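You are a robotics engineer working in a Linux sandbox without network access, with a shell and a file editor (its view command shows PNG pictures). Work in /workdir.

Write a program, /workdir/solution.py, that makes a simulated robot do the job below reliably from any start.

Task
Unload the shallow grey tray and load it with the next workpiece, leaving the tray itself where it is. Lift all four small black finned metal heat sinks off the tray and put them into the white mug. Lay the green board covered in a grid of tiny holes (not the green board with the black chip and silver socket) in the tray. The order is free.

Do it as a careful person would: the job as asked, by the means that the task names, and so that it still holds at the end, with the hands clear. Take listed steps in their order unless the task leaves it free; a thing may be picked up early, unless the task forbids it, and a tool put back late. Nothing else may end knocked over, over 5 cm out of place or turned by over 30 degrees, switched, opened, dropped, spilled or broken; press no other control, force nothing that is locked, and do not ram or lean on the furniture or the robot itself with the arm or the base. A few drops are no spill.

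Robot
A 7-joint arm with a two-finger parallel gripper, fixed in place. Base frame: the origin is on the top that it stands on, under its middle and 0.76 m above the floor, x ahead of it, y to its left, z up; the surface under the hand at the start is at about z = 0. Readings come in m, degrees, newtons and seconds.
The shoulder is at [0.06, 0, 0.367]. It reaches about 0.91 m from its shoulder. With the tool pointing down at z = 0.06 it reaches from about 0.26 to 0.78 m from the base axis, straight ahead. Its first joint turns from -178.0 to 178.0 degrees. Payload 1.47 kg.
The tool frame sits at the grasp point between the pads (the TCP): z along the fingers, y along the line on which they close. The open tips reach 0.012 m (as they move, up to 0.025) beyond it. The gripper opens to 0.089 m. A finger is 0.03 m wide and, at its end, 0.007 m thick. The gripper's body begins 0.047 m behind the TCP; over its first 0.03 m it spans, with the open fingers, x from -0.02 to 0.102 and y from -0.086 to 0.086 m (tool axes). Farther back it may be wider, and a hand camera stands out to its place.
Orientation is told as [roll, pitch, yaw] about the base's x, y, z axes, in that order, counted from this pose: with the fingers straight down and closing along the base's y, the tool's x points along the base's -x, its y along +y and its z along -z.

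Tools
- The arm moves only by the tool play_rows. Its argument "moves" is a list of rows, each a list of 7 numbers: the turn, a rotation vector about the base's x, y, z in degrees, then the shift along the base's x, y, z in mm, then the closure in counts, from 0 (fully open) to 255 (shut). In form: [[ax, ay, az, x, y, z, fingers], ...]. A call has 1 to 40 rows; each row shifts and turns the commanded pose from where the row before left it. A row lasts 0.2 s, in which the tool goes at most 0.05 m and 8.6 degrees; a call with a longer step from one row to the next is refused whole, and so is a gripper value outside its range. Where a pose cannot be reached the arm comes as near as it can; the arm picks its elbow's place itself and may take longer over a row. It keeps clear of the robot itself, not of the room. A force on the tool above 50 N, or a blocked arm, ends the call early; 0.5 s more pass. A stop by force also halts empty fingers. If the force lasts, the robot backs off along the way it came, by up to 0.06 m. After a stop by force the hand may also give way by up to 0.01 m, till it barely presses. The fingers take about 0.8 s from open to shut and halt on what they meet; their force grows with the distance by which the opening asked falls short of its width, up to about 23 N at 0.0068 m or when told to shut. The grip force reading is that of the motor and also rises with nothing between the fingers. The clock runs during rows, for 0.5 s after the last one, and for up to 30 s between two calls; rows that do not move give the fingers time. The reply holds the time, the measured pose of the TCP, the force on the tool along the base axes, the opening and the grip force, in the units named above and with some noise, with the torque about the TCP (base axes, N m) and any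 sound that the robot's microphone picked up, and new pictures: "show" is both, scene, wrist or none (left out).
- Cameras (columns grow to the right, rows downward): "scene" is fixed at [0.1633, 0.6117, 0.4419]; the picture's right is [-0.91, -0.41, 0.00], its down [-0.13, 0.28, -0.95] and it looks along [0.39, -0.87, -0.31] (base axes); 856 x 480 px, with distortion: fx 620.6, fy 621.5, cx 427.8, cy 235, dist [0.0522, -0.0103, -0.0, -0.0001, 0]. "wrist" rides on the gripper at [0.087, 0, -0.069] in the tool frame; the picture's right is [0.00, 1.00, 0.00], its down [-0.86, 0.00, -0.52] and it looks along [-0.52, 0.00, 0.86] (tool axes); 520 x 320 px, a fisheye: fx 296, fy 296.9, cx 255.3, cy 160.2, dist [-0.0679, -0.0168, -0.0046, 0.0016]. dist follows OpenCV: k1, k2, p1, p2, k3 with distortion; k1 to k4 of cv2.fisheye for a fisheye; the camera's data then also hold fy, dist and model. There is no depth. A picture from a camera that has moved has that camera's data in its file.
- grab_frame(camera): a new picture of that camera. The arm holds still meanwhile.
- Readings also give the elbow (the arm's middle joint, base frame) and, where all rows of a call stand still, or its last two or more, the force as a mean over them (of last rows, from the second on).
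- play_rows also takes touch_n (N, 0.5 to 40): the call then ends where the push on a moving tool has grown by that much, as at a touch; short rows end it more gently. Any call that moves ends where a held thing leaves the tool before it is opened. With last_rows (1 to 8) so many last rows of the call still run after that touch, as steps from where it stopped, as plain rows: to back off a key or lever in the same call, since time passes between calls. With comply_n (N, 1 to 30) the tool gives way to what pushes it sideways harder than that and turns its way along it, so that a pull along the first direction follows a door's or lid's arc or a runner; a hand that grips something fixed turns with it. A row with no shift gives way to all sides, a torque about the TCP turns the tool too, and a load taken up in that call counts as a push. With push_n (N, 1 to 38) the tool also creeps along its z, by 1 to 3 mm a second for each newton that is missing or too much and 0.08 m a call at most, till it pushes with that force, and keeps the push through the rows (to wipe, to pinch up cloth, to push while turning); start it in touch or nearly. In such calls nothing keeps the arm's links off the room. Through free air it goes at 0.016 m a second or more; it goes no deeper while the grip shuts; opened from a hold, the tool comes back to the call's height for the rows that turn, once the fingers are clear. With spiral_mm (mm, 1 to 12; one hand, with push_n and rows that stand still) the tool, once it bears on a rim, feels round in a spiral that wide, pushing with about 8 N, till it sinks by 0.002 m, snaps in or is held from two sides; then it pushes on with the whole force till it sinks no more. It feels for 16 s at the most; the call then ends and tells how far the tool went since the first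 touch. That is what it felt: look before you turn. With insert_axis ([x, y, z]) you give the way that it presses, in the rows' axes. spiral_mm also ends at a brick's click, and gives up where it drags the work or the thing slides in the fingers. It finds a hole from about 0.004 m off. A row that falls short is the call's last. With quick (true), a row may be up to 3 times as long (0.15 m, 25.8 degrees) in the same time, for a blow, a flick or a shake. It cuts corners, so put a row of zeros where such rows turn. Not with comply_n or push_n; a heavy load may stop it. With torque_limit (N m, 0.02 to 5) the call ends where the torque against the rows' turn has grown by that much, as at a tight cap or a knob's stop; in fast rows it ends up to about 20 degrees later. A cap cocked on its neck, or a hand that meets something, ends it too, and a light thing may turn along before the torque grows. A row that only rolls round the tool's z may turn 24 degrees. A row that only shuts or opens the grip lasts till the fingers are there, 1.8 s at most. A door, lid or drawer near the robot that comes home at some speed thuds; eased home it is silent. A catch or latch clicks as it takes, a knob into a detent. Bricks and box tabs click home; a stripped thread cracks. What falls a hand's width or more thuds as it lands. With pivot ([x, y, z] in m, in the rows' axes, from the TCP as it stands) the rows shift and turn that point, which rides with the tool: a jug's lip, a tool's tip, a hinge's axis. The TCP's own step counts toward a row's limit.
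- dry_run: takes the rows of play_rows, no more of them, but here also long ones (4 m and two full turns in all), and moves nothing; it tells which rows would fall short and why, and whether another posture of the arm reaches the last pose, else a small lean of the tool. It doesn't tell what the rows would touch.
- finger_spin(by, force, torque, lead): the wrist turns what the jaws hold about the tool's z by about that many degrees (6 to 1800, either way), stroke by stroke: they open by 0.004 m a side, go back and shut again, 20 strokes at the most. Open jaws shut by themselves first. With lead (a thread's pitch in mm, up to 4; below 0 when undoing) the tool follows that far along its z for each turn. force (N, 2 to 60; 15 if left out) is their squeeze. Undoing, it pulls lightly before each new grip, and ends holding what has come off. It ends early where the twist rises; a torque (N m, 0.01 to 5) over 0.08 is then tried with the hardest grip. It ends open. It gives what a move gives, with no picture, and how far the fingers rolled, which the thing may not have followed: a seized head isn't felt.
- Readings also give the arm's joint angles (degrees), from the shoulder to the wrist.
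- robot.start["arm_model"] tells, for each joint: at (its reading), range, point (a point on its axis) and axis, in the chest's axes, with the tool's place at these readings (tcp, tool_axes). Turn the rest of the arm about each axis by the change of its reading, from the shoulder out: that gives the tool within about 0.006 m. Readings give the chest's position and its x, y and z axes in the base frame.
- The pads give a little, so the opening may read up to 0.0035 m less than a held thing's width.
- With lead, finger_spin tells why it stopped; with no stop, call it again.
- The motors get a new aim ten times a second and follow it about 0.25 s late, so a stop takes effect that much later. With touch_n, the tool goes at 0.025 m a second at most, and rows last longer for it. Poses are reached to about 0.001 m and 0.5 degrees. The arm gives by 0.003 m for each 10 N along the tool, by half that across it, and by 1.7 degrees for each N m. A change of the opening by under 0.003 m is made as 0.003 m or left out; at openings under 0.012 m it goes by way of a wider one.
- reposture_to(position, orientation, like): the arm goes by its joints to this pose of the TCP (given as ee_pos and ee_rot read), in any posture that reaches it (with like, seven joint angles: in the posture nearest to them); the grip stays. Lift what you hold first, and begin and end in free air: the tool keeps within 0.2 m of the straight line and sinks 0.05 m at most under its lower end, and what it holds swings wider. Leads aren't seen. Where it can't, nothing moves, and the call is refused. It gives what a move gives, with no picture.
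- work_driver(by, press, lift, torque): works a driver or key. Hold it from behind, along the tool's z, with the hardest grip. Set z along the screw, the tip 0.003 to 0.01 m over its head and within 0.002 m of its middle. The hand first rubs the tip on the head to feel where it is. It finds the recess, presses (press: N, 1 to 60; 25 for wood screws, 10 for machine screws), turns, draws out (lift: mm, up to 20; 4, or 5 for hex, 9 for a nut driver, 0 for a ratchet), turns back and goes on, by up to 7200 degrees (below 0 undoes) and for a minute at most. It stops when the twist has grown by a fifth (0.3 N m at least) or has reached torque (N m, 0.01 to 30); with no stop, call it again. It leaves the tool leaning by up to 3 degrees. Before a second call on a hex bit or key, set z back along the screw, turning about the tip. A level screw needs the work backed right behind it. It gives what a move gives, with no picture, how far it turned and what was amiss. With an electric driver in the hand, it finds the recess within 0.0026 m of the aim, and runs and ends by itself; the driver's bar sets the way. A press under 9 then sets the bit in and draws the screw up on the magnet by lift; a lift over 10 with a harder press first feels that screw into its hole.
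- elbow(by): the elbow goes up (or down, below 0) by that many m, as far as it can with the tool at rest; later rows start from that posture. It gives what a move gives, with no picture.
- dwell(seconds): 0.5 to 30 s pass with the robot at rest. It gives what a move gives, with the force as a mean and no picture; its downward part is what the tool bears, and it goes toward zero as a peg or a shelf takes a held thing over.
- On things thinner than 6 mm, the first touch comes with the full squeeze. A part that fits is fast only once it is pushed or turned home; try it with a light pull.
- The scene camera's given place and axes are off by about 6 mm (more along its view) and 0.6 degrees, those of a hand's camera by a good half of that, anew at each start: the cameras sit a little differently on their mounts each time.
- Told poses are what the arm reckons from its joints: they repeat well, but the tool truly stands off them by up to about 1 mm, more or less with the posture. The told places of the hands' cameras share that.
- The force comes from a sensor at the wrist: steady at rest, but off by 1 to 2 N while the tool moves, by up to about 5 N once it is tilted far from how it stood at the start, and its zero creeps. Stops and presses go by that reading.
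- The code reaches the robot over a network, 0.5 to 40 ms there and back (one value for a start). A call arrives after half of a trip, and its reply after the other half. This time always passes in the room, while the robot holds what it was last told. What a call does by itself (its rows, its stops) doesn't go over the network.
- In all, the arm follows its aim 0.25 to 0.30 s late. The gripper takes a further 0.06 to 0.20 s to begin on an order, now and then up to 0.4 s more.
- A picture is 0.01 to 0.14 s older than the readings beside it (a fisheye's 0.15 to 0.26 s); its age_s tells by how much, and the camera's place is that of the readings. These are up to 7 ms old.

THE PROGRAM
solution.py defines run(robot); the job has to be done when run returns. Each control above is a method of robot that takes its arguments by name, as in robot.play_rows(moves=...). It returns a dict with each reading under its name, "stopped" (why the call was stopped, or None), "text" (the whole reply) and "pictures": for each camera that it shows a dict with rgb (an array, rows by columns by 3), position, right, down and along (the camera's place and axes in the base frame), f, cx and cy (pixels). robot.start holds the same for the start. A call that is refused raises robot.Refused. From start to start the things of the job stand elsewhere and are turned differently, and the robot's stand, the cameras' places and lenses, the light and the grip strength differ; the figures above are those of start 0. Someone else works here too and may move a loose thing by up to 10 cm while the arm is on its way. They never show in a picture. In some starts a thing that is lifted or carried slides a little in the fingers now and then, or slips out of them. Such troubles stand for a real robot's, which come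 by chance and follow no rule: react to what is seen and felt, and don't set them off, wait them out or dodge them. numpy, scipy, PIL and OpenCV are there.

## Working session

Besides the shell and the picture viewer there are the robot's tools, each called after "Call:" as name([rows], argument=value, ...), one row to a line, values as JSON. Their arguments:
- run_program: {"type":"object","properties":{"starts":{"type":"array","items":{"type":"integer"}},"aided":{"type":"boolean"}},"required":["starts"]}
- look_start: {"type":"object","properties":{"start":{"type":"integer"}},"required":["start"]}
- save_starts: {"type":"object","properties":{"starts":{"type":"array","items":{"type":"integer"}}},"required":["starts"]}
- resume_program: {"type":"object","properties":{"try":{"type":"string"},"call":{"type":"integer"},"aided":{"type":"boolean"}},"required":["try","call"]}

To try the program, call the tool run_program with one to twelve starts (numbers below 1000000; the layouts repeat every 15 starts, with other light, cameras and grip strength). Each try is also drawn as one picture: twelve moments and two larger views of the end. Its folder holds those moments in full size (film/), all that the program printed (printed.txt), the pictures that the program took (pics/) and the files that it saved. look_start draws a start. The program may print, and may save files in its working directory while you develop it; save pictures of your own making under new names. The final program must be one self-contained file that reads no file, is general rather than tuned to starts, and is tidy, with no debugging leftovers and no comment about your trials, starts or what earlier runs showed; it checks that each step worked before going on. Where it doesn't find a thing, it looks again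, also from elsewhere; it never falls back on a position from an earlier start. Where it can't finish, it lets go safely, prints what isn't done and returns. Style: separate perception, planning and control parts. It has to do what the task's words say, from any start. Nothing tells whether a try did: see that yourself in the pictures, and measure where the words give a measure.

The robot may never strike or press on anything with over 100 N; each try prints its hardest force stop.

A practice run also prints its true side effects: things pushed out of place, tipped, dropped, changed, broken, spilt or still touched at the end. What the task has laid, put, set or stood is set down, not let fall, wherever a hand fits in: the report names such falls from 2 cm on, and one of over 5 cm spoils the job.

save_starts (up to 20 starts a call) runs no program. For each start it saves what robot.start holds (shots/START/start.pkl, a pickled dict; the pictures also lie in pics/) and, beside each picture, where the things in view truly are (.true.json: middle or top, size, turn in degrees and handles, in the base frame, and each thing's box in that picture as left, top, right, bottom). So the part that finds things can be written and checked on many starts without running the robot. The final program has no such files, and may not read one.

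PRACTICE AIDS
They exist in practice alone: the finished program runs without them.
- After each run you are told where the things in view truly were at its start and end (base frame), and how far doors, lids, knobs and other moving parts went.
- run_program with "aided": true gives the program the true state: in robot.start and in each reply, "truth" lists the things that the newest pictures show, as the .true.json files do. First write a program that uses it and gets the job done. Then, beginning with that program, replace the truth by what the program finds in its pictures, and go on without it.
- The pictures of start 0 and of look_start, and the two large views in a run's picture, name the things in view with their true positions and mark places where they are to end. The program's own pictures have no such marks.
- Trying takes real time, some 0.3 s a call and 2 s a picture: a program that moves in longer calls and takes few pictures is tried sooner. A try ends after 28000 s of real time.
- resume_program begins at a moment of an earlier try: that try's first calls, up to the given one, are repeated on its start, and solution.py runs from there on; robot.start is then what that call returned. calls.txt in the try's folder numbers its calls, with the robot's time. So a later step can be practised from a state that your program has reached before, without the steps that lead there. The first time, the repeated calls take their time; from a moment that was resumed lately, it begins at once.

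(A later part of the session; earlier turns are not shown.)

Call:
run_program(starts=[0,1,2], aided=true)

```text
start 0: the program ran to its end; ended at 202 s after 138 calls; force stops 0; side effects: none; picture: runs/009_start0/film.png
truly, at the start (base frame, m): heat sink middle [0.43, 0.043, 0.012], turned 180.0 degrees; mug middle [0.546, -0.269, 0.048], turned -30.0 degrees; heat sink middle [0.43, 0.008, 0.012], turned 180.0 degrees; heat sink middle [0.43, -0.028, 0.012], turned 180.0 degrees; heat sink middle [0.438, -0.069, 0.012], turned 176.0 degrees; perforated prototyping board middle [0.797, -0.02, 0.013], turned -171.0 degrees; grey battery tray top [0.43, -0.01, 0.003], turned -90.0 degrees; micro servo bag middle [0.687, -0.103, 0.032], turned -91.0 degrees; jumper wire bag middle [0.656, -0.098, 0.023], turned -173.0 degrees; usb lead bag middle [0.662, -0.127, 0.027], turned -173.0 degrees; blue case latch middle [0.635, 0.051, 0.036], turned to 24.0 degrees (shut 0.0, open 168.0); clear parts case middle [0.633, -0.014, 0.019], turned -173.0 degrees; parts case lid middle [0.656, -0.13, 0.015], turned to 191.4 degrees (shut 0.0, open 194.0); light sensor bag middle [0.7, -0.035, 0.004], turned 6.0 degrees; temperature sensor bag middle [0.701, -0.008, 0.006], turned 32.0 degrees; tilt sensor bag middle [0.659, -0.004, 0.004], turned 86.0 degrees
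truly, at the end (base frame, m): mug middle [0.546, -0.269, 0.048], turned -30.0 degrees; heat sink middle [0.531, -0.253, 0.063], turned 178.0 degrees; perforated prototyping board middle [0.435, -0.01, 0.011], turned 179.0 degrees; grey battery tray top [0.429, -0.01, 0.003], turned -90.0 degrees; grey battery tray middle [0.429, -0.01, 0.006], turned -90.0 degrees; battery holder bag middle [0.526, -0.125, 0.008], turned 13.0 degrees; white mini breadboard middle [0.593, -0.042, 0.006], turned -177.0 degrees; buzzer bag middle [0.606, 0.011, 0.006], turned -87.0 degrees; blue case latch middle [0.635, 0.051, 0.036], turned to 24.0 degrees (shut 0.0, open 168.0); clear parts case middle [0.633, -0.014, 0.019], turned -173.0 degrees; tilt sensor bag middle [0.659, -0.004, 0.004], turned 86.0 degrees; jumper wire bag middle [0.656, -0.098, 0.023], turned -173.0 degrees; push button bag middle [0.682, 0.018, 0.006], turned -51.0 degrees; usb lead bag middle [0.662, -0.127, 0.027], turned -173.0 degrees; parts case lid middle [0.656, -0.13, 0.015], turned to 191.4 degrees (shut 0.0, open 194.0); micro servo bag middle [0.687, -0.103, 0.032], turned -91.0 degrees
truly, parts that move: blue case latch turns from 0 (shut) to 168 (open) degrees: 24 at the start, 24 to 24 on the way, 24 at the end; parts case lid turns from 0 (shut) to 194 (open) degrees: 191.4 at the start, 191.4 to 191.4 on the way, 191.4 at the end; brown box flap turns from 0 (shut) to 150 (open) degrees: -0 at the start, -0 to -0 on the way, -0 at the end

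start 1: the program ran to its end; ended at 195 s after 146 calls; force stops 0; side effects: none; picture: runs/009_start1/film.png
truly, at the start (base frame, m): heat sink middle [0.309, 0.37, 0.012], turned -135.0 degrees; mug middle [0.611, 0.231, 0.048], turned 15.0 degrees; heat sink middle [0.334, 0.345, 0.012], turned -135.0 degrees; heat sink middle [0.359, 0.32, 0.012], turned -135.0 degrees; heat sink middle [0.384, 0.295, 0.012], turned -135.0 degrees; perforated prototyping board middle [0.613, 0.585, 0.013], turned -126.0 degrees; grey battery tray top [0.346, 0.332, 0.003], turned -45.0 degrees; blue case latch middle [0.448, 0.52, 0.036], turned to 24.0 degrees (shut 0.0, open 168.0); grey battery tray middle [0.346, 0.332, 0.006], turned -45.0 degrees; buzzer bag middle [0.456, 0.472, 0.006], turned -42.0 degrees
truly, at the end (base frame, m): mug middle [0.611, 0.231, 0.048], turned 15.0 degrees; heat sink middle [0.593, 0.229, 0.063], turned -131.0 degrees; perforated prototyping board middle [0.347, 0.334, 0.011], turned -135.0 degrees; grey battery tray top [0.346, 0.332, 0.003], turned -45.0 degrees; grey battery tray middle [0.346, 0.332, 0.006], turned -45.0 degrees; battery holder bag middle [0.496, 0.319, 0.008], turned 58.0 degrees; white mini breadboard middle [0.484, 0.425, 0.006], turned -131.0 degrees; buzzer bag middle [0.456, 0.472, 0.006], turned -42.0 degrees; blue case latch middle [0.448, 0.52, 0.036], turned to 24.0 degrees (shut 0.0, open 168.0); clear parts case middle [0.493, 0.473, 0.019], turned -128.0 degrees; tilt sensor bag middle [0.504, 0.499, 0.004], turned 131.0 degrees; jumper wire bag middle [0.568, 0.43, 0.023], turned -128.0 degrees; push button bag middle [0.504, 0.53, 0.006], turned -6.0 degrees; usb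 lead bag middle [0.593, 0.414, 0.027], turned -128.0 degrees; parts case lid middle [0.592, 0.408, 0.015], turned to 191.4 degrees (shut 0.0, open 194.0); micro servo bag middle [0.594, 0.448, 0.032], turned -46.0 degrees
truly, parts that move: blue case latch turns from 0 (shut) to 168 (open) degrees: 24 at the start, 24 to 24 on the way, 24 at the end; parts case lid turns from 0 (shut) to 194 (open) degrees: 191.4 at the start, 191.4 to 191.4 on the way, 191.4 at the end

start 2: the program ran to its end; ended at 201 s after 144 calls; force stops 0; side effects: none; picture: runs/009_start2/film.png
truly, at the start (base frame, m): heat sink middle [0.53, 0.043, 0.012], turned -180.0 degrees; mug middle [0.646, -0.269, 0.048], turned -30.0 degrees; heat sink middle [0.53, 0.008, 0.012], turned -180.0 degrees; heat sink middle [0.53, -0.028, 0.012], turned -180.0 degrees; heat sink middle [0.53, -0.063, 0.012], turned -180.0 degrees; perforated prototyping board middle [0.897, -0.02, 0.013], turned -171.0 degrees; grey battery tray top [0.53, -0.01, 0.003], turned -90.0 degrees; blue case latch middle [0.735, 0.051, 0.036], turned to 24.0 degrees (shut 0.0, open 168.0); white mini breadboard middle [0.693, -0.042, 0.006], turned -177.0 degrees; jumper wire bag middle [0.756, -0.098, 0.023], turned -173.0 degrees; clear parts case middle [0.733, -0.014, 0.019], turned -173.0 degrees; micro servo bag middle [0.787, -0.103, 0.032], turned -91.0 degrees; buzzer bag middle [0.706, 0.011, 0.006], turned -87.0 degrees; usb lead bag middle [0.762, -0.127, 0.027], turned -173.0 degrees; battery holder bag middle [0.626, -0.125, 0.008], turned 13.0 degrees; parts case lid middle [0.756, -0.13, 0.015], turned to 191.4 degrees (shut 0.0, open 194.0)
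truly, at the end (base frame, m): mug middle [0.646, -0.269, 0.048], turned -30.0 degrees; heat sink middle [0.63, -0.261, 0.063], turned 179.0 degrees; perforated prototyping board middle [0.529, -0.011, 0.011], turned 179.0 degrees; grey battery tray top [0.53, -0.01, 0.003], turned -90.0 degrees; grey battery tray middle [0.53, -0.01, 0.006], turned -90.0 degrees; battery holder bag middle [0.626, -0.125, 0.008], turned 13.0 degrees; white mini breadboard middle [0.693, -0.042, 0.006], turned -176.0 degrees; buzzer bag middle [0.706, 0.011, 0.006], turned -87.0 degrees; blue case latch middle [0.735, 0.051, 0.036], turned to 24.0 degrees (shut 0.0, open 168.0); clear parts case middle [0.733, -0.014, 0.019], turned -173.0 degrees; jumper wire bag middle [0.756, -0.098, 0.023], turned -173.0 degrees; tilt sensor bag middle [0.759, -0.004, 0.004], turned 86.0 degrees; usb lead bag middle [0.762, -0.127, 0.027], turned -173.0 degrees; push button bag middle [0.782, 0.018, 0.006], turned -51.0 degrees; parts case lid middle [0.756, -0.13, 0.015], turned to 191.4 degrees (shut 0.0, open 194.0); micro servo bag middle [0.787, -0.103, 0.032], turned -91.0 degrees
truly, parts that move: blue case latch turns from 0 (shut) to 168 (open) degrees: 24 at the start, 24 to 24 on the way, 24 at the end; parts case lid turns from 0 (shut) to 194 (open) degrees: 191.4 at the start, 191.4 to 191.4 on the way, 191.4 at the end
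```

View /workdir/runs/009_start0/film.png

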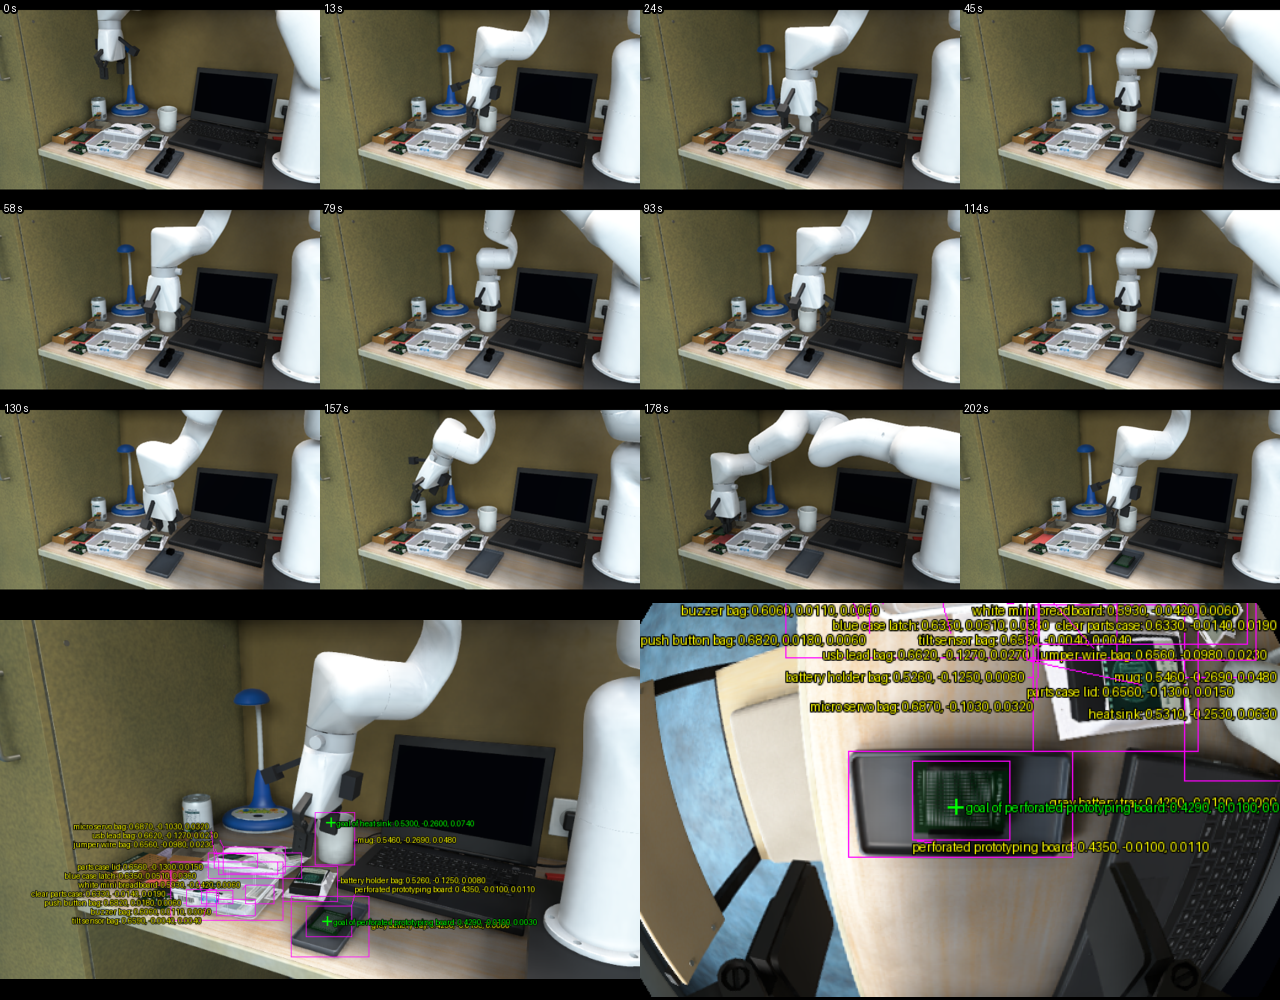

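```bash
cd /workdir && cut -c1-220 runs/009_start0/events.txt
```

```text
[1 t0 p0] find_trays -> [P(0.4201,-0.0062,-0.0018 y89 t0)]
[4 t8 p1] find_trays -> [P(0.4358,-0.0126,0.0000 y90 t0)]
[7 t10 p2] find_trays -> [P(0.4350,-0.0117,0.0000 y89 t0)]
[8 t13 p2] reposture_to  at [ 0.461 -0.013  0.157] o=0.0888 elbow [0.12 0.11 0.64]
[11 t17 p3] camera_shift -> [-0.0012  0.0015  0.0033]
[12 t17 p4] find_mugs -> [P(0.5176,-0.2548,-0.0053 y0 t0)]
[15 t20 p5] find_trays -> [P(0.4329,-0.0115,0.0000 y90 t0)]
[15 t20 p5] sinks_on -> [P(0.4315,0.0419,0.0115 y-1 t0) P(0.4386,-0.0695,0.0115 y-5 t0) P(0.4311,-0.0289,0.0115 y-2 t0) P(0.4313,0.0071,0.0115 y1 t0)]
[15 t20 p5] untried -> G(P(0.4315,0.0419,0.0316 y89 t0) o0.037 c-0.18)
[19 t26 p6] sink_fit -> F(P(0.4309,0.0423,0.0096 y-1 t0) q0.89 v1.00)
[19 t26 p6] sink_fit -> F(P(0.4313,0.0464,0.0096 y179 t90) q0.94 v1.00)
[19 t26 p6] untried -> G(P(0.4309,0.0423,0.0296 y89 t0) o0.037 c0.37)
[23 t32 p6] feel -> 0.0021
[24 t33 p6] grip -> True o=0.0228
[29 t40 p7] find_mugs -> [P(0.5310,-0.2577,0.0000 y0 t0)]
[31 t45 p7] feel -> 0.0007
[33 t46 p8] mug_fit -> F(P(0.5308,-0.2588,0.0000 y0 t0) q0.82 v0.49)
[39 t55 p9] find_trays -> [P(0.4329,-0.0114,0.0000 y90 t0)]
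[39 t55 p9] sinks_on -> [P(0.4385,-0.0696,0.0115 y173 t0) P(0.4309,-0.0288,0.0115 y-1 t0) P(0.4311,0.0074,0.0115 y0 t0)]
[39 t55 p9] untried -> G(P(0.4311,0.0074,0.0316 y90 t0) o0.037 c-0.84)
[43 t60 p10] sink_fit -> F(P(0.4310,0.0075,0.0110 y0 t0) q0.81 v1.00)
[43 t60 p10] sink_fit -> F(P(0.4311,0.0118,0.0110 y-1 t90) q0.96 v1.00)
[43 t60 p10] untried -> G(P(0.4310,0.0075,0.0310 y90 t0) o0.037 c-0.84)
[47 t66 p10] feel -> 0.0011
[48 t68 p10] grip -> True o=0.0231
[53 t74 p11] find_mugs -> [P(0.5310,-0.2576,0.0000 y0 t0)]
[55 t79 p11] feel -> 0.0002
[57 t80 p12] mug_fit -> F(P(0.5309,-0.2586,0.0000 y0 t0) q0.84 v0.48)
[63 t89 p13] find_trays -> [P(0.4328,-0.0117,0.0000 y90 t0)]
[63 t89 p13] sinks_on -> [P(0.4384,-0.0696,0.0115 y-4 t0) P(0.4309,-0.0290,0.0115 y-1 t0)]
[63 t89 p13] untried -> G(P(0.4309,-0.0290,0.0316 y89 t0) o0.037 c-0.85)
[67 t95 p14] sink_fit -> F(P(0.4311,-0.0289,0.0118 y179 t0) q0.80 v1.00)
[67 t95 p14] sink_fit -> F(P(0.4312,-0.0237,0.0118 y0 t90) q0.98 v1.00)
[67 t95 p14] untried -> G(P(0.4311,-0.0289,0.0319 y89 t0) o0.037 c-0.85)
[71 t101 p14] feel -> 0.0014
[72 t102 p14] grip -> True o=0.0231
[77 t109 p15] find_mugs -> [P(0.5311,-0.2578,0.0000 y0 t0)]
[79 t114 p15] feel -> 0.0012
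[81 t115 p16] mug_fit -> F(P(0.5310,-0.2586,0.0000 y0 t0) q0.82 v0.49)
[87 t124 p17] find_trays -> [P(0.4328,-0.0114,0.0000 y90 t0)]
[87 t124 p17] sinks_on -> [P(0.4384,-0.0694,0.0115 y-5 t0)]
[87 t124 p17] untried -> G(P(0.4389,-0.0624,0.0353 y85 t20) o0.037 c0.41)
[90 t129 p18] sink_fit -> F(P(0.4385,-0.0693,0.0110 y-5 t0) q0.91 v1.00)
[90 t129 p18] sink_fit -> F(P(0.4387,-0.0679,0.0110 y-4 t0) q0.96 v1.00)
[90 t129 p18] untried -> G(P(0.4390,-0.0623,0.0348 y85 t20) o0.037 c0.40)
[94 t135 p18] feel -> 0.0012
[95 t136 p18] grip -> True o=0.0228
[100 t143 p19] find_mugs -> [P(0.5311,-0.2576,0.0000 y0 t0)]
[102 t147 p19] play_rows stopped in row 15: the force on the tool changed by as much as was ask at [ 0.532 -0.258  0.091] o=0.0228 elbow [0.29 0.   0.55]
[102 t147 p19] feel -> 0.0170
[104 t148 p20] mug_fit -> F(P(0.5308,-0.2580,0.0000 y0 t0) q0.81 v0.63)
[110 t158 p21] find_boards -> [P(0.8018,-0.0226,0.0042 y8 t0)]
[114 t163 p22] find_boards -> [P(0.7978,-0.0215,0.0098 y8 t0)]
[114 t163 p22] untried -> G(P(0.7727,-0.0251,0.0357 y98 t1) o0.014 c0.34)
[117 t169 p23] board_fit -> F(P(0.7987,-0.0208,0.0080 y9 t0) q0.86 v1.00)
[117 t169 p23] untried -> G(P(0.7736,-0.0246,0.0339 y99 t1) o0.014 c0.35)
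[121 t176 p23] feel -> 0.0017
[122 t177 p23] grip -> True o=0.0024
[127 t183 p24] find_trays -> [P(0.4329,-0.0097,0.0000 y89 t0)]
[130 t190 p24] play_rows stopped in row 16: the force on the tool changed by as much as was ask at [ 0.409 -0.01   0.034] o=0.0024 elbow [0.22 0.09 0.6 ]
[130 t190 p24] feel -> 0.0075
[137 t200 p25] find_trays -> [P(0.4320,-0.0115,0.0000 y89 t0)]
[138 t202 p25] reposture_to  at [ 0.458 -0.009  0.159] o=0.0888 elbow [0.12 0.11 0.64]
[138 t202 p25] find_boards -> [P(0.4370,-0.0106,0.0124 y-2 t0)]
[138 t202 p25] board_fit -> F(P(0.4349,-0.0105,0.0083 y-2 t0) q0.72 v1.00)
[138 t202 p25] board_in_tray -> True
[138 t202 p25] END
```

Call:
run_program(starts=[9,10,11,12,13,14,15,16,17,18], aided=true)

```text
start 9: the program ran to its end; ended at 197 s after 141 calls; force stops 0; side effects: none; picture: runs/010_start9/film.png
truly, at the start (base frame, m): heat sink middle [0.309, 0.37, 0.012], turned -135.0 degrees; mug middle [0.611, 0.231, 0.048], turned 15.0 degrees; heat sink middle [0.334, 0.345, 0.012], turned -135.0 degrees; heat sink middle [0.359, 0.32, 0.012], turned -135.0 degrees; heat sink middle [0.384, 0.295, 0.012], turned -135.0 degrees; perforated prototyping board middle [0.613, 0.585, 0.013], turned -126.0 degrees; grey battery tray top [0.346, 0.332, 0.003], turned -45.0 degrees; grey battery tray middle [0.346, 0.332, 0.006], turned -45.0 degrees; blue case latch middle [0.448, 0.52, 0.036], turned to 24.0 degrees (shut 0.0, open 168.0); battery holder bag middle [0.496, 0.319, 0.008], turned 58.0 degrees; buzzer bag middle [0.456, 0.472, 0.006], turned -42.0 degrees; white mini breadboard middle [0.484, 0.425, 0.006], turned -131.0 degrees; clear parts case middle [0.493, 0.473, 0.019], turned -128.0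 degrees
truly, at the end (base frame, m): mug middle [0.611, 0.231, 0.048], turned 15.0 degrees; heat sink middle [0.594, 0.226, 0.063], turned -131.0 degrees; perforated prototyping board middle [0.348, 0.332, 0.011], turned -136.0 degrees; grey battery tray top [0.346, 0.332, 0.003], turned -45.0 degrees; grey battery tray middle [0.346, 0.332, 0.006], turned -45.0 degrees; battery holder bag middle [0.496, 0.319, 0.008], turned 58.0 degrees; white mini breadboard middle [0.484, 0.425, 0.006], turned -131.0 degrees; buzzer bag middle [0.456, 0.472, 0.006], turned -42.0 degrees; blue case latch middle [0.448, 0.52, 0.036], turned to 24.0 degrees (shut 0.0, open 168.0); clear parts case middle [0.493, 0.473, 0.019], turned -128.0 degrees; jumper wire bag middle [0.568, 0.43, 0.023], turned -128.0 degrees; tilt sensor bag middle [0.504, 0.499, 0.004], turned 131.0 degrees; usb lead bag middle [0.593, 0.414, 0.027], turned -128.0 degrees; push button bag middle [0.504, 0.53, 0.006], turned -6.0 degrees; parts case lid middle [0.592, 0.408, 0.015], turned to 191.4 degrees (shut 0.0, open 194.0); micro servo bag middle [0.594, 0.448, 0.032], turned -46.0 degrees
truly, parts that move: blue case latch turns from 0 (shut) to 168 (open) degrees: 24 at the start, 24 to 24 on the way, 24 at the end; parts case lid turns from 0 (shut) to 194 (open) degrees: 191.4 at the start, 191.4 to 191.4 on the way, 191.4 at the end

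start 10: the program ran to its end; ended at 192 s after 138 calls; force stops 0; side effects: none; picture: runs/010_start10/film.png
truly, at the start (base frame, m): heat sink middle [0.53, 0.043, 0.012], turned 180.0 degrees; mug middle [0.645, -0.269, 0.048], turned -30.0 degrees; heat sink middle [0.53, 0.008, 0.012], turned 180.0 degrees; heat sink middle [0.53, -0.028, 0.012], turned 180.0 degrees; heat sink middle [0.53, -0.063, 0.012], turned 180.0 degrees; perforated prototyping board middle [0.897, -0.021, 0.013], turned -172.0 degrees; grey battery tray top [0.53, -0.01, 0.003], turned -90.0 degrees; laptop lid middle [0.393, -0.397, 0.138], turned to 106.0 degrees (shut 0.0, open 125.0); enter key middle [0.279, -0.247, 0.022], slid to -0.0 (shut 0.0, open 0.002); black laptop middle [0.401, -0.242, 0.011], turned -134.0 degrees; laptop power button middle [0.264, -0.33, 0.022], slid to -0.0 (shut 0.0, open 0.002)
truly, at the end (base frame, m): mug middle [0.645, -0.269, 0.048], turned -30.0 degrees; heat sink middle [0.63, -0.259, 0.063], turned 179.0 degrees; perforated prototyping board middle [0.53, -0.012, 0.011], turned -180.0 degrees; grey battery tray top [0.53, -0.01, 0.003], turned -90.0 degrees; grey battery tray middle [0.53, -0.01, 0.006], turned -90.0 degrees; battery holder bag middle [0.626, -0.125, 0.008], turned 13.0 degrees; white mini breadboard middle [0.693, -0.043, 0.006], turned -177.0 degrees; buzzer bag middle [0.706, 0.01, 0.006], turned -87.0 degrees; blue case latch middle [0.735, 0.05, 0.036], turned to 24.0 degrees (shut 0.0, open 168.0); clear parts case middle [0.733, -0.014, 0.019], turned -173.0 degrees; jumper wire bag middle [0.756, -0.098, 0.023], turned -173.0 degrees; tilt sensor bag middle [0.759, -0.004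, 0.004], turned 86.0 degrees; usb lead bag middle [0.762, -0.128, 0.027], turned -173.0 degrees; push button bag middle [0.782, 0.018, 0.006], turned -51.0 degrees; parts case lid middle [0.756, -0.131, 0.015], turned to 191.4 degrees (shut 0.0, open 194.0); micro servo bag middle [0.787, -0.103, 0.032], turned -91.0 degrees
truly, parts that move: laptop lid turns from 0 (shut) to 125 (open) degrees: 106 at the start, 106 to 106 on the way, 106 at the end; enter key slides from 0 (shut) to 2 (open) mm: -0 at the start, -0 to -0 on the way, -0 at the end; laptop power button slides from 0 (shut) to 2 (open) mm: -0 at the start, -0 to -0 on the way, -0 at the end; blue case latch turns from 0 (shut) to 168 (open) degrees: 24 at the start, 24 to 24 on the way, 24 at the end; parts case lid turns from 0 (shut) to 194 (open) degrees: 191.4 at the start, 191.4 to 191.4 on the way, 191.4 at the end

start 11: the program ran to its end; ended at 225 s after 162 calls; force stops 0; side effects: none; picture: runs/010_start11/film.png
truly, at the start (base frame, m): heat sink middle [0.309, 0.37, 0.012], turned -135.0 degrees; mug middle [0.611, 0.231, 0.048], turned 15.0 degrees; heat sink middle [0.334, 0.345, 0.012], turned -135.0 degrees; heat sink middle [0.359, 0.32, 0.012], turned -135.0 degrees; heat sink middle [0.384, 0.295, 0.012], turned -135.0 degrees; perforated prototyping board middle [0.614, 0.585, 0.013], turned -126.0 degrees; grey battery tray top [0.346, 0.332, 0.003], turned -45.0 degrees; usb lead bag middle [0.593, 0.413, 0.027], turned -128.0 degrees; jumper wire bag middle [0.569, 0.43, 0.023], turned -128.0 degrees; micro servo bag middle [0.594, 0.448, 0.032], turned -46.0 degrees; parts case lid middle [0.592, 0.407, 0.015], turned to 191.4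 degrees (shut 0.0, open 194.0); white mini breadboard middle [0.485, 0.424, 0.006], turned -132.0 degrees; 220 ohm resistor bag middle [0.605, 0.322, 0.02], turned -86.0 degrees; battery holder bag middle [0.496, 0.319, 0.008], turned 58.0 degrees; clear parts case middle [0.493, 0.473, 0.019], turned -128.0 degrees; 1 kilohm resistor bag middle [0.618, 0.332, 0.017], turned -45.0 degrees
truly, at the end (base frame, m): mug middle [0.61, 0.231, 0.048], turned 16.0 degrees; heat sink middle [0.591, 0.226, 0.063], turned -131.0 degrees; perforated prototyping board middle [0.352, 0.335, 0.011], turned -134.0 degrees; grey battery tray top [0.349, 0.336, 0.003], turned -44.0 degrees; grey battery tray middle [0.349, 0.336, 0.006], turned -44.0 degrees; battery holder bag middle [0.497, 0.32, 0.008], turned 56.0 degrees; white mini breadboard middle [0.485, 0.424, 0.006], turned -132.0 degrees; buzzer bag middle [0.456, 0.472, 0.006], turned -42.0 degrees; blue case latch middle [0.449, 0.52, 0.036], turned to 24.0 degrees (shut 0.0, open 168.0); clear parts case middle [0.493, 0.473, 0.019], turned -128.0 degrees; jumper wire bag middle [0.569, 0.43, 0.023], turned -128.0 degrees; tilt sensor bag middle [0.504, 0.499, 0.004], turned 131.0 degrees; push button bag middle [0.504, 0.53, 0.006], turned -6.0 degrees; usb lead bag middle [0.593, 0.413, 0.027], turned -128.0 degrees; parts case lid middle [0.592, 0.407, 0.015], turned to 191.4 degrees (shut 0.0, open 194.0); micro servo bag middle [0.594, 0.448, 0.032], turned -46.0 degrees
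truly, parts that move: parts case lid turns from 0 (shut) to 194 (open) degrees: 191.4 at the start, 191.4 to 191.4 on the way, 191.4 at the end; blue case latch turns from 0 (shut) to 168 (open) degrees: 24 at the start, 24 to 24 on the way, 24 at the end
Setback: the grasp missed.

start 12: the program ran to its end; ended at 228 s after 155 calls; force stops 0; side effects: none; picture: runs/010_start12/film.png
truly, at the start (base frame, m): heat sink middle [0.53, 0.043, 0.012], turned 180.0 degrees; mug middle [0.645, -0.269, 0.048], turned -30.0 degrees; heat sink middle [0.53, 0.008, 0.012], turned 180.0 degrees; heat sink middle [0.53, -0.028, 0.012], turned 180.0 degrees; heat sink middle [0.53, -0.063, 0.012], turned 180.0 degrees; perforated prototyping board middle [0.897, -0.021, 0.013], turned -172.0 degrees; grey battery tray top [0.53, -0.01, 0.003], turned -90.0 degrees; grey battery tray middle [0.53, -0.01, 0.006], turned -90.0 degrees
truly, at the end (base frame, m): mug middle [0.645, -0.268, 0.048], turned -28.0 degrees; heat sink middle [0.628, -0.258, 0.063], turned 179.0 degrees; perforated prototyping board middle [0.533, -0.009, 0.011], turned -179.0 degrees; grey battery tray top [0.533, -0.01, 0.003], turned -90.0 degrees; grey battery tray middle [0.533, -0.01, 0.006], turned -90.0 degrees; battery holder bag middle [0.626, -0.125, 0.008], turned 13.0 degrees; white mini breadboard middle [0.693, -0.043, 0.006], turned -177.0 degrees; buzzer bag middle [0.706, 0.01, 0.006], turned -87.0 degrees; blue case latch middle [0.735, 0.05, 0.036], turned to 24.0 degrees (shut 0.0, open 168.0); clear parts case middle [0.733, -0.014, 0.019], turned -173.0 degrees; tilt sensor bag middle [0.759, -0.004, 0.004], turned 86.0 degrees; jumper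 wire bag middle [0.756, -0.098, 0.023], turned -173.0 degrees; push button bag middle [0.782, 0.018, 0.006], turned -51.0 degrees; usb lead bag middle [0.762, -0.128, 0.027], turned -173.0 degrees; parts case lid middle [0.756, -0.131, 0.015], turned to 191.4 degrees (shut 0.0, open 194.0); micro servo bag middle [0.787, -0.103, 0.032], turned -91.0 degrees
truly, parts that move: blue case latch turns from 0 (shut) to 168 (open) degrees: 24 at the start, 24 to 24 on the way, 24 at the end; parts case lid turns from 0 (shut) to 194 (open) degrees: 191.4 at the start, 191.4 to 191.4 on the way, 191.4 at the end
Setback: the grasp missed.

start 13: the program ran to its end; ended at 252 s after 174 calls; force stops 0; side effects: none; picture: runs/010_start13/film.png
truly, at the start (base frame, m): heat sink middle [0.53, 0.043, 0.012], turned 180.0 degrees; mug middle [0.645, -0.269, 0.048], turned -30.0 degrees; heat sink middle [0.53, 0.008, 0.012], turned 180.0 degrees; heat sink middle [0.53, -0.028, 0.012], turned 180.0 degrees; heat sink middle [0.53, -0.063, 0.012], turned 180.0 degrees; perforated prototyping board middle [0.897, -0.021, 0.013], turned -172.0 degrees; grey battery tray top [0.53, -0.01, 0.003], turned -90.0 degrees
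truly, at the end (base frame, m): mug middle [0.645, -0.269, 0.048], turned -30.0 degrees; heat sink middle [0.629, -0.259, 0.063], turned 179.0 degrees; perforated prototyping board middle [0.532, -0.01, 0.011], turned -180.0 degrees; grey battery tray top [0.53, -0.009, 0.003], turned -90.0 degrees; grey battery tray middle [0.53, -0.009, 0.006], turned -90.0 degrees; battery holder bag middle [0.626, -0.125, 0.008], turned 13.0 degrees; white mini breadboard middle [0.693, -0.043, 0.006], turned -177.0 degrees; buzzer bag middle [0.706, 0.01, 0.006], turned -87.0 degrees; blue case latch middle [0.735, 0.05, 0.036], turned to 24.0 degrees (shut 0.0, open 168.0); clear parts case middle [0.733, -0.014, 0.019], turned -173.0 degrees; jumper wire bag middle [0.756, -0.098, 0.023], turned -173.0 degrees; tilt sensor bag middle [0.759, -0.004, 0.004], turned 86.0 degrees; usb lead bag middle [0.762, -0.128, 0.027], turned -173.0 degrees; push button bag middle [0.782, 0.018, 0.006], turned -51.0 degrees; parts case lid middle [0.756, -0.131, 0.015], turned to 191.4 degrees (shut 0.0, open 194.0); micro servo bag middle [0.787, -0.103, 0.032], turned -91.0 degrees
truly, parts that move: blue case latch turns from 0 (shut) to 168 (open) degrees: 24 at the start, 24 to 24 on the way, 24 at the end; parts case lid turns from 0 (shut) to 194 (open) degrees: 191.4 at the start, 191.4 to 191.4 on the way, 191.4 at the end

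start 14: the program ran to its end; ended at 252 s after 172 calls; force stops 0; side effects: none; picture: runs/010_start14/film.png
truly, at the start (base frame, m): heat sink middle [0.53, 0.043, 0.012], turned 180.0 degrees; mug middle [0.645, -0.269, 0.048], turned -30.0 degrees; heat sink middle [0.53, 0.008, 0.012], turned 180.0 degrees; heat sink middle [0.53, -0.028, 0.012], turned 180.0 degrees; heat sink middle [0.53, -0.063, 0.012], turned 180.0 degrees; perforated prototyping board middle [0.897, -0.021, 0.013], turned -172.0 degrees; grey battery tray top [0.53, -0.01, 0.003], turned -90.0 degrees; grey battery tray middle [0.53, -0.01, 0.006], turned -90.0 degrees; battery holder bag middle [0.626, -0.125, 0.008], turned 13.0 degrees; blue case latch middle [0.735, 0.05, 0.036], turned to 24.0 degrees (shut 0.0, open 168.0); white mini breadboard middle [0.693, -0.043, 0.006], turned -177.0 degrees; buzzer bag middle [0.706, 0.01, 0.006], turned -87.0 degrees; black laptop middle [0.401, -0.242, 0.011], turned -134.0 degrees; clear parts case middle [0.733, -0.014, 0.019], turned -173.0 degrees
truly, at the end (base frame, m): mug middle [0.645, -0.269, 0.048], turned -30.0 degrees; perforated prototyping board middle [0.532, -0.013, 0.011], turned 180.0 degrees; grey battery tray top [0.531, -0.01, 0.003], turned -90.0 degrees; grey battery tray middle [0.531, -0.01, 0.006], turned -90.0 degrees; battery holder bag middle [0.626, -0.125, 0.008], turned 13.0 degrees; white mini breadboard middle [0.693, -0.043, 0.006], turned -177.0 degrees; buzzer bag middle [0.706, 0.01, 0.006], turned -87.0 degrees; blue case latch middle [0.735, 0.05, 0.036], turned to 24.0 degrees (shut 0.0, open 168.0); clear parts case middle [0.733, -0.014, 0.019], turned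 -173.0 degrees; jumper wire bag middle [0.756, -0.098, 0.023], turned -173.0 degrees; tilt sensor bag middle [0.759, -0.004, 0.004], turned 86.0 degrees; usb lead bag middle [0.762, -0.128, 0.027], turned -173.0 degrees; push button bag middle [0.782, 0.018, 0.006], turned -51.0 degrees; parts case lid middle [0.756, -0.131, 0.015], turned to 191.4 degrees (shut 0.0, open 194.0); micro servo bag middle [0.787, -0.103, 0.032], turned -91.0 degrees; 220 ohm resistor bag middle [0.705, -0.2, 0.02], turned -131.0 degrees
truly, parts that move: blue case latch turns from 0 (shut) to 168 (open) degrees: 24 at the start, 24 to 24 on the way, 24 at the end; parts case lid turns from 0 (shut) to 194 (open) degrees: 191.4 at the start, 191.4 to 191.4 on the way, 191.4 at the end

start 15: the program ran to its end; ended at 226 s after 164 calls; force stops 0; side effects: none; picture: runs/010_start15/film.png
truly, at the start (base frame, m): heat sink middle [0.43, 0.043, 0.012], turned 180.0 degrees; mug middle [0.546, -0.269, 0.048], turned -30.0 degrees; heat sink middle [0.43, 0.008, 0.012], turned 180.0 degrees; heat sink middle [0.43, -0.028, 0.012], turned 180.0 degrees; heat sink middle [0.438, -0.069, 0.012], turned 176.0 degrees; perforated prototyping board middle [0.797, -0.02, 0.013], turned -171.0 degrees; grey battery tray top [0.43, -0.01, 0.003], turned -90.0 degrees; micro servo bag middle [0.687, -0.103, 0.032], turned -91.0 degrees; jumper wire bag middle [0.656, -0.098, 0.023], turned -173.0 degrees; usb lead bag middle [0.662, -0.127, 0.027], turned -173.0 degrees; blue case latch middle [0.635, 0.051, 0.036], turned to 24.0 degrees (shut 0.0, open 168.0); clear parts case middle [0.633, -0.014, 0.019], turned -173.0 degrees; parts case lid middle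 [0.656, -0.13, 0.015], turned to 191.4 degrees (shut 0.0, open 194.0); light sensor bag middle [0.7, -0.035, 0.004], turned 6.0 degrees; temperature sensor bag middle [0.701, -0.008, 0.006], turned 32.0 degrees; tilt sensor bag middle [0.659, -0.004, 0.004], turned 86.0 degrees
truly, at the end (base frame, m): mug middle [0.545, -0.269, 0.048], turned -30.0 degrees; heat sink middle [0.529, -0.261, 0.063], turned 179.0 degrees; perforated prototyping board middle [0.427, -0.008, 0.011], turned -180.0 degrees; grey battery tray top [0.428, -0.01, 0.003], turned -90.0 degrees; grey battery tray middle [0.428, -0.01, 0.006], turned -90.0 degrees; battery holder bag middle [0.526, -0.125, 0.008], turned 13.0 degrees; white mini breadboard middle [0.593, -0.042, 0.006], turned -177.0 degrees; buzzer bag middle [0.606, 0.011, 0.006], turned -87.0 degrees; blue case latch middle [0.635, 0.051, 0.036], turned to 24.0 degrees (shut 0.0, open 168.0); clear parts case middle [0.633, -0.014, 0.019], turned -173.0 degrees; jumper wire bag middle [0.656, -0.098, 0.023], turned -173.0 degrees; tilt sensor bag middle [0.659, -0.004, 0.004], turned 86.0 degrees; push button bag middle [0.682, 0.018, 0.006], turned -51.0 degrees; usb lead bag middle [0.662, -0.127, 0.027], turned -173.0 degrees; parts case lid middle [0.656, -0.13, 0.015], turned to 191.4 degrees (shut 0.0, open 194.0); micro servo bag middle [0.687, -0.103, 0.032], turned -91.0 degrees
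truly, parts that move: blue case latch turns from 0 (shut) to 168 (open) degrees: 24 at the start, 24 to 24 on the way, 24 at the end; parts case lid turns from 0 (shut) to 194 (open) degrees: 191.4 at the start, 191.4 to 191.4 on the way, 191.4 at the end
Setback: the grasp missed.

start 16: the program ran to its end; ended at 209 s after 147 calls; force stops 0; side effects: none; picture: runs/010_start16/film.png
truly, at the start (base frame, m): heat sink middle [0.309, 0.37, 0.012], turned -135.0 degrees; mug middle [0.611, 0.231, 0.048], turned 15.0 degrees; heat sink middle [0.334, 0.345, 0.012], turned -135.0 degrees; heat sink middle [0.359, 0.32, 0.012], turned -135.0 degrees; heat sink middle [0.384, 0.295, 0.012], turned -135.0 degrees; perforated prototyping board middle [0.613, 0.585, 0.013], turned -126.0 degrees; grey battery tray top [0.346, 0.332, 0.003], turned -45.0 degrees; grey battery tray middle [0.346, 0.332, 0.006], turned -45.0 degrees; blue case latch middle [0.448, 0.52, 0.036], turned to 24.0 degrees (shut 0.0, open 168.0); buzzer bag middle [0.456, 0.472, 0.006], turned -42.0 degrees; white mini breadboard middle [0.484, 0.425, 0.006], turned -131.0 degrees; battery holder bag middle [0.496, 0.319, 0.008], turned 58.0 degrees; clear parts case middle [0.493, 0.473, 0.019], turned -128.0 degrees; tilt sensor bag middle [0.504, 0.499, 0.004], turned 131.0 degrees; jumper wire bag middle [0.568, 0.43, 0.023], turned -128.0 degrees; push button bag middle [0.504, 0.53, 0.006], turned -6.0 degrees
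truly, at the end (base frame, m): mug middle [0.611, 0.231, 0.048], turned 15.0 degrees; heat sink middle [0.593, 0.226, 0.063], turned -131.0 degrees; perforated prototyping board middle [0.345, 0.334, 0.011], turned -137.0 degrees; grey battery tray top [0.346, 0.331, 0.003], turned -45.0 degrees; grey battery tray middle [0.346, 0.331, 0.006], turned -45.0 degrees; battery holder bag middle [0.496, 0.319, 0.008], turned 58.0 degrees; white mini breadboard middle [0.484, 0.425, 0.006], turned -131.0 degrees; buzzer bag middle [0.456, 0.472, 0.006], turned -42.0 degrees; blue case latch middle [0.448, 0.52, 0.036], turned to 24.0 degrees (shut 0.0, open 168.0); clear parts case middle [0.493, 0.473, 0.019], turned -128.0 degrees; jumper wire bag middle [0.568, 0.43, 0.023], turned -128.0 degrees; tilt sensor bag middle [0.504, 0.499, 0.004], turned 131.0 degrees; push button bag middle [0.504, 0.53, 0.006], turned -6.0 degrees; usb lead bag middle [0.593, 0.414, 0.027], turned -128.0 degrees; parts case lid middle [0.592, 0.408, 0.015], turned to 191.4 degrees (shut 0.0, open 194.0); micro servo bag middle [0.594, 0.448, 0.032], turned -46.0 degrees
truly, parts that move: blue case latch turns from 0 (shut) to 168 (open) degrees: 24 at the start, 24 to 24 on the way, 24 at the end; parts case lid turns from 0 (shut) to 194 (open) degrees: 191.4 at the start, 191.4 to 191.4 on the way, 191.4 at the end; laptop lid turns from 0 (shut) to 125 (open) degrees: 106 at the start, 106 to 106 on the way, 106 at the end

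start 17: the program ran to its end; ended at 288 s after 204 calls; force stops 0; side effects: bag resistors was pushed out of place; picture: runs/010_start17/film.png
truly, at the start (base frame, m): heat sink middle [0.53, 0.043, 0.012], turned 180.0 degrees; mug middle [0.645, -0.269, 0.048], turned -30.0 degrees; heat sink middle [0.53, 0.008, 0.012], turned 180.0 degrees; heat sink middle [0.53, -0.028, 0.012], turned 180.0 degrees; heat sink middle [0.53, -0.063, 0.012], turned 180.0 degrees; perforated prototyping board middle [0.897, -0.021, 0.013], turned -172.0 degrees; grey battery tray top [0.53, -0.01, 0.003], turned -90.0 degrees; laptop lid middle [0.393, -0.397, 0.138], turned to 106.0 degrees (shut 0.0, open 125.0); enter key middle [0.279, -0.247, 0.022], slid to -0.0 (shut 0.0, open 0.002); laptop power button middle [0.264, -0.33, 0.022], slid to -0.0 (shut 0.0, open 0.002); black laptop middle [0.401, -0.242, 0.011], turned -134.0 degrees; transistor bag middle [0.15, -0.207, 0.005]; laptop charger mains plug middle [0.17, -0.453, 0.1], turned 180.0 degrees; board power switch middle [0.057, -0.241, 0.022], slid to 0.0 (shut 0.0, open 0.012); red usb stick middle [0.184, -0.366, 0.004], turned -165.0 degrees; blue nine volt battery middle [0.06, -0.347, 0.041], turned -177.0 degrees
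truly, at the end (base frame, m): mug middle [0.645, -0.269, 0.048], turned -30.0 degrees; perforated prototyping board middle [0.87, -0.02, 0.013], turned -162.0 degrees; grey battery tray top [0.53, -0.011, 0.003], turned -90.0 degrees; micro servo bag middle [0.798, -0.1, 0.032], turned -90.0 degrees; light sensor bag middle [0.811, -0.032, 0.004], turned 7.0 degrees; temperature sensor bag middle [0.812, -0.004, 0.006], turned 33.0 degrees; jumper wire bag middle [0.767, -0.095, 0.023], turned -173.0 degrees; clear parts case middle [0.742, -0.011, 0.019], turned -173.0 degrees; tilt sensor bag middle [0.769, -0.001, 0.004], turned 86.0 degrees; push button bag middle [0.792, 0.022, 0.006], turned -50.0 degrees; lilac locker card middle [0.884, -0.034, 0.0], turned 90.0 degrees; blue case latch middle [0.744, 0.054, 0.036], turned to 24.0 degrees (shut 0.0, open 168.0); parts case lid middle [0.767, -0.127, 0.015], turned to 191.4 degrees (shut 0.0, open 194.0); usb lead bag middle [0.772, -0.126, 0.026], turned -172.0 degrees; pink foam pad middle [0.902, -0.019, 0.004], turned -175.0 degrees; green controller board middle [0.864, 0.048, 0.006], turned -174.0 degrees
truly, parts that move: laptop lid turns from 0 (shut) to 125 (open) degrees: 106 at the start, 106 to 106 on the way, 106 at the end; enter key slides from 0 (shut) to 2 (open) mm: -0 at the start, -0 to -0 on the way, -0 at the end; laptop power button slides from 0 (shut) to 2 (open) mm: -0 at the start, -0 to -0 on the way, -0 at the end; board power switch slides from 0 (shut) to 12 (open) mm: 0 at the start, 0 to 0 on the way, 0 at the end; blue case latch turns from 0 (shut) to 168 (open) degrees: 24 at the start, 24 to 24 on the way, 24 at the end; parts case lid turns from 0 (shut) to 194 (open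) degrees: 191.4 at the start, 191.4 to 191.4 on the way, 191.4 at the end
Setback: the grasp missed.
Setback: it slipped out of the fingers.
Setback: the grasp missed.
Setback: the board is no longer where it was seen.
Setback: the board is no longer where it was seen.
Setback: the board is no longer where it was seen.
Setback: the board is no longer where it was seen.
Not done: the perforated board is not in the tray.

start 18: the program ran to its end; ended at 275 s after 184 calls; force stops 0; side effects: none; picture: runs/010_start18/film.png
truly, at the start (base frame, m): heat sink middle [0.309, 0.37, 0.012], turned -135.0 degrees; mug middle [0.611, 0.231, 0.048], turned 15.0 degrees; heat sink middle [0.334, 0.345, 0.012], turned -135.0 degrees; heat sink middle [0.359, 0.32, 0.012], turned -135.0 degrees; heat sink middle [0.384, 0.295, 0.012], turned -135.0 degrees; perforated prototyping board middle [0.613, 0.585, 0.013], turned -126.0 degrees; grey battery tray top [0.346, 0.332, 0.003], turned -45.0 degrees; grey battery tray middle [0.346, 0.332, 0.006], turned -45.0 degrees; blue case latch middle [0.448, 0.52, 0.036], turned to 24.0 degrees (shut 0.0, open 168.0); battery holder bag middle [0.496, 0.319, 0.008], turned 58.0 degrees; white mini breadboard middle [0.484, 0.425, 0.006], turned -131.0 degrees; buzzer bag middle [0.456, 0.472, 0.006], turned -42.0 degrees; clear parts case middle [0.493, 0.473, 0.019], turned -128.0 degrees; jumper wire bag middle [0.568, 0.43, 0.023], turned -128.0 degrees; usb lead bag middle [0.593, 0.414, 0.027], turned -128.0 degrees; micro servo bag middle [0.594, 0.448, 0.032], turned -46.0 degrees
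truly, at the end (base frame, m): mug middle [0.611, 0.231, 0.048], turned 15.0 degrees; heat sink middle [0.595, 0.226, 0.063], turned -130.0 degrees; perforated prototyping board middle [0.349, 0.33, 0.011], turned -134.0 degrees; grey battery tray top [0.345, 0.331, 0.003], turned -44.0 degrees; blue case latch middle [0.448, 0.52, 0.036], turned to 24.0 degrees (shut 0.0, open 168.0); buzzer bag middle [0.456, 0.472, 0.006], turned -42.0 degrees; white mini breadboard middle [0.484, 0.425, 0.006], turned -131.0 degrees; clear parts case middle [0.493, 0.473, 0.019], turned -128.0 degrees; tilt sensor bag middle [0.504, 0.499, 0.004], turned 131.0 degrees; push button bag middle [0.504, 0.53, 0.006], turned -6.0 degrees; jumper wire bag middle [0.568, 0.43, 0.023], turned -128.0 degrees; grey battery tray middle [0.345, 0.331, 0.006], turned -44.0 degrees; battery holder bag middle [0.496, 0.319, 0.008], turned 58.0 degrees; micro servo bag middle [0.594, 0.448, 0.032], turned -46.0 degrees; temperature sensor bag middle [0.537, 0.525, 0.006], turned 77.0 degrees; light sensor bag middle [0.555, 0.505, 0.004], turned 51.0 degrees
truly, parts that move: blue case latch turns from 0 (shut) to 168 (open) degrees: 24 at the start, 24 to 24 on the way, 24 at the end; parts case lid turns from 0 (shut) to 194 (open) degrees: 191.4 at the start, 191.4 to 191.4 on the way, 191.4 at the end
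Setback: the arm was stopped: stopped in row 14: the arm was blocked (forearm on something outside); the commanded pose is now the measured one.
Setback: the arm was stopped: stopped in row 5: the arm was blocked (upper arm on something outside); the commanded pose is now the measured one.
Setback: the arm was stopped: stopped in row 5: the arm was blocked (upper arm on something outside); the commanded pose is now the measured one.
Setback: the arm was stopped: stopped in row 5: the arm was blocked (upper arm on something outside); the commanded pose is now the measured one.
Setback: the arm was stopped: stopped in row 5: the arm was blocked (upper arm on something outside); the commanded pose is now the measured one.
Not done: the perforated board is not in the tray.
```

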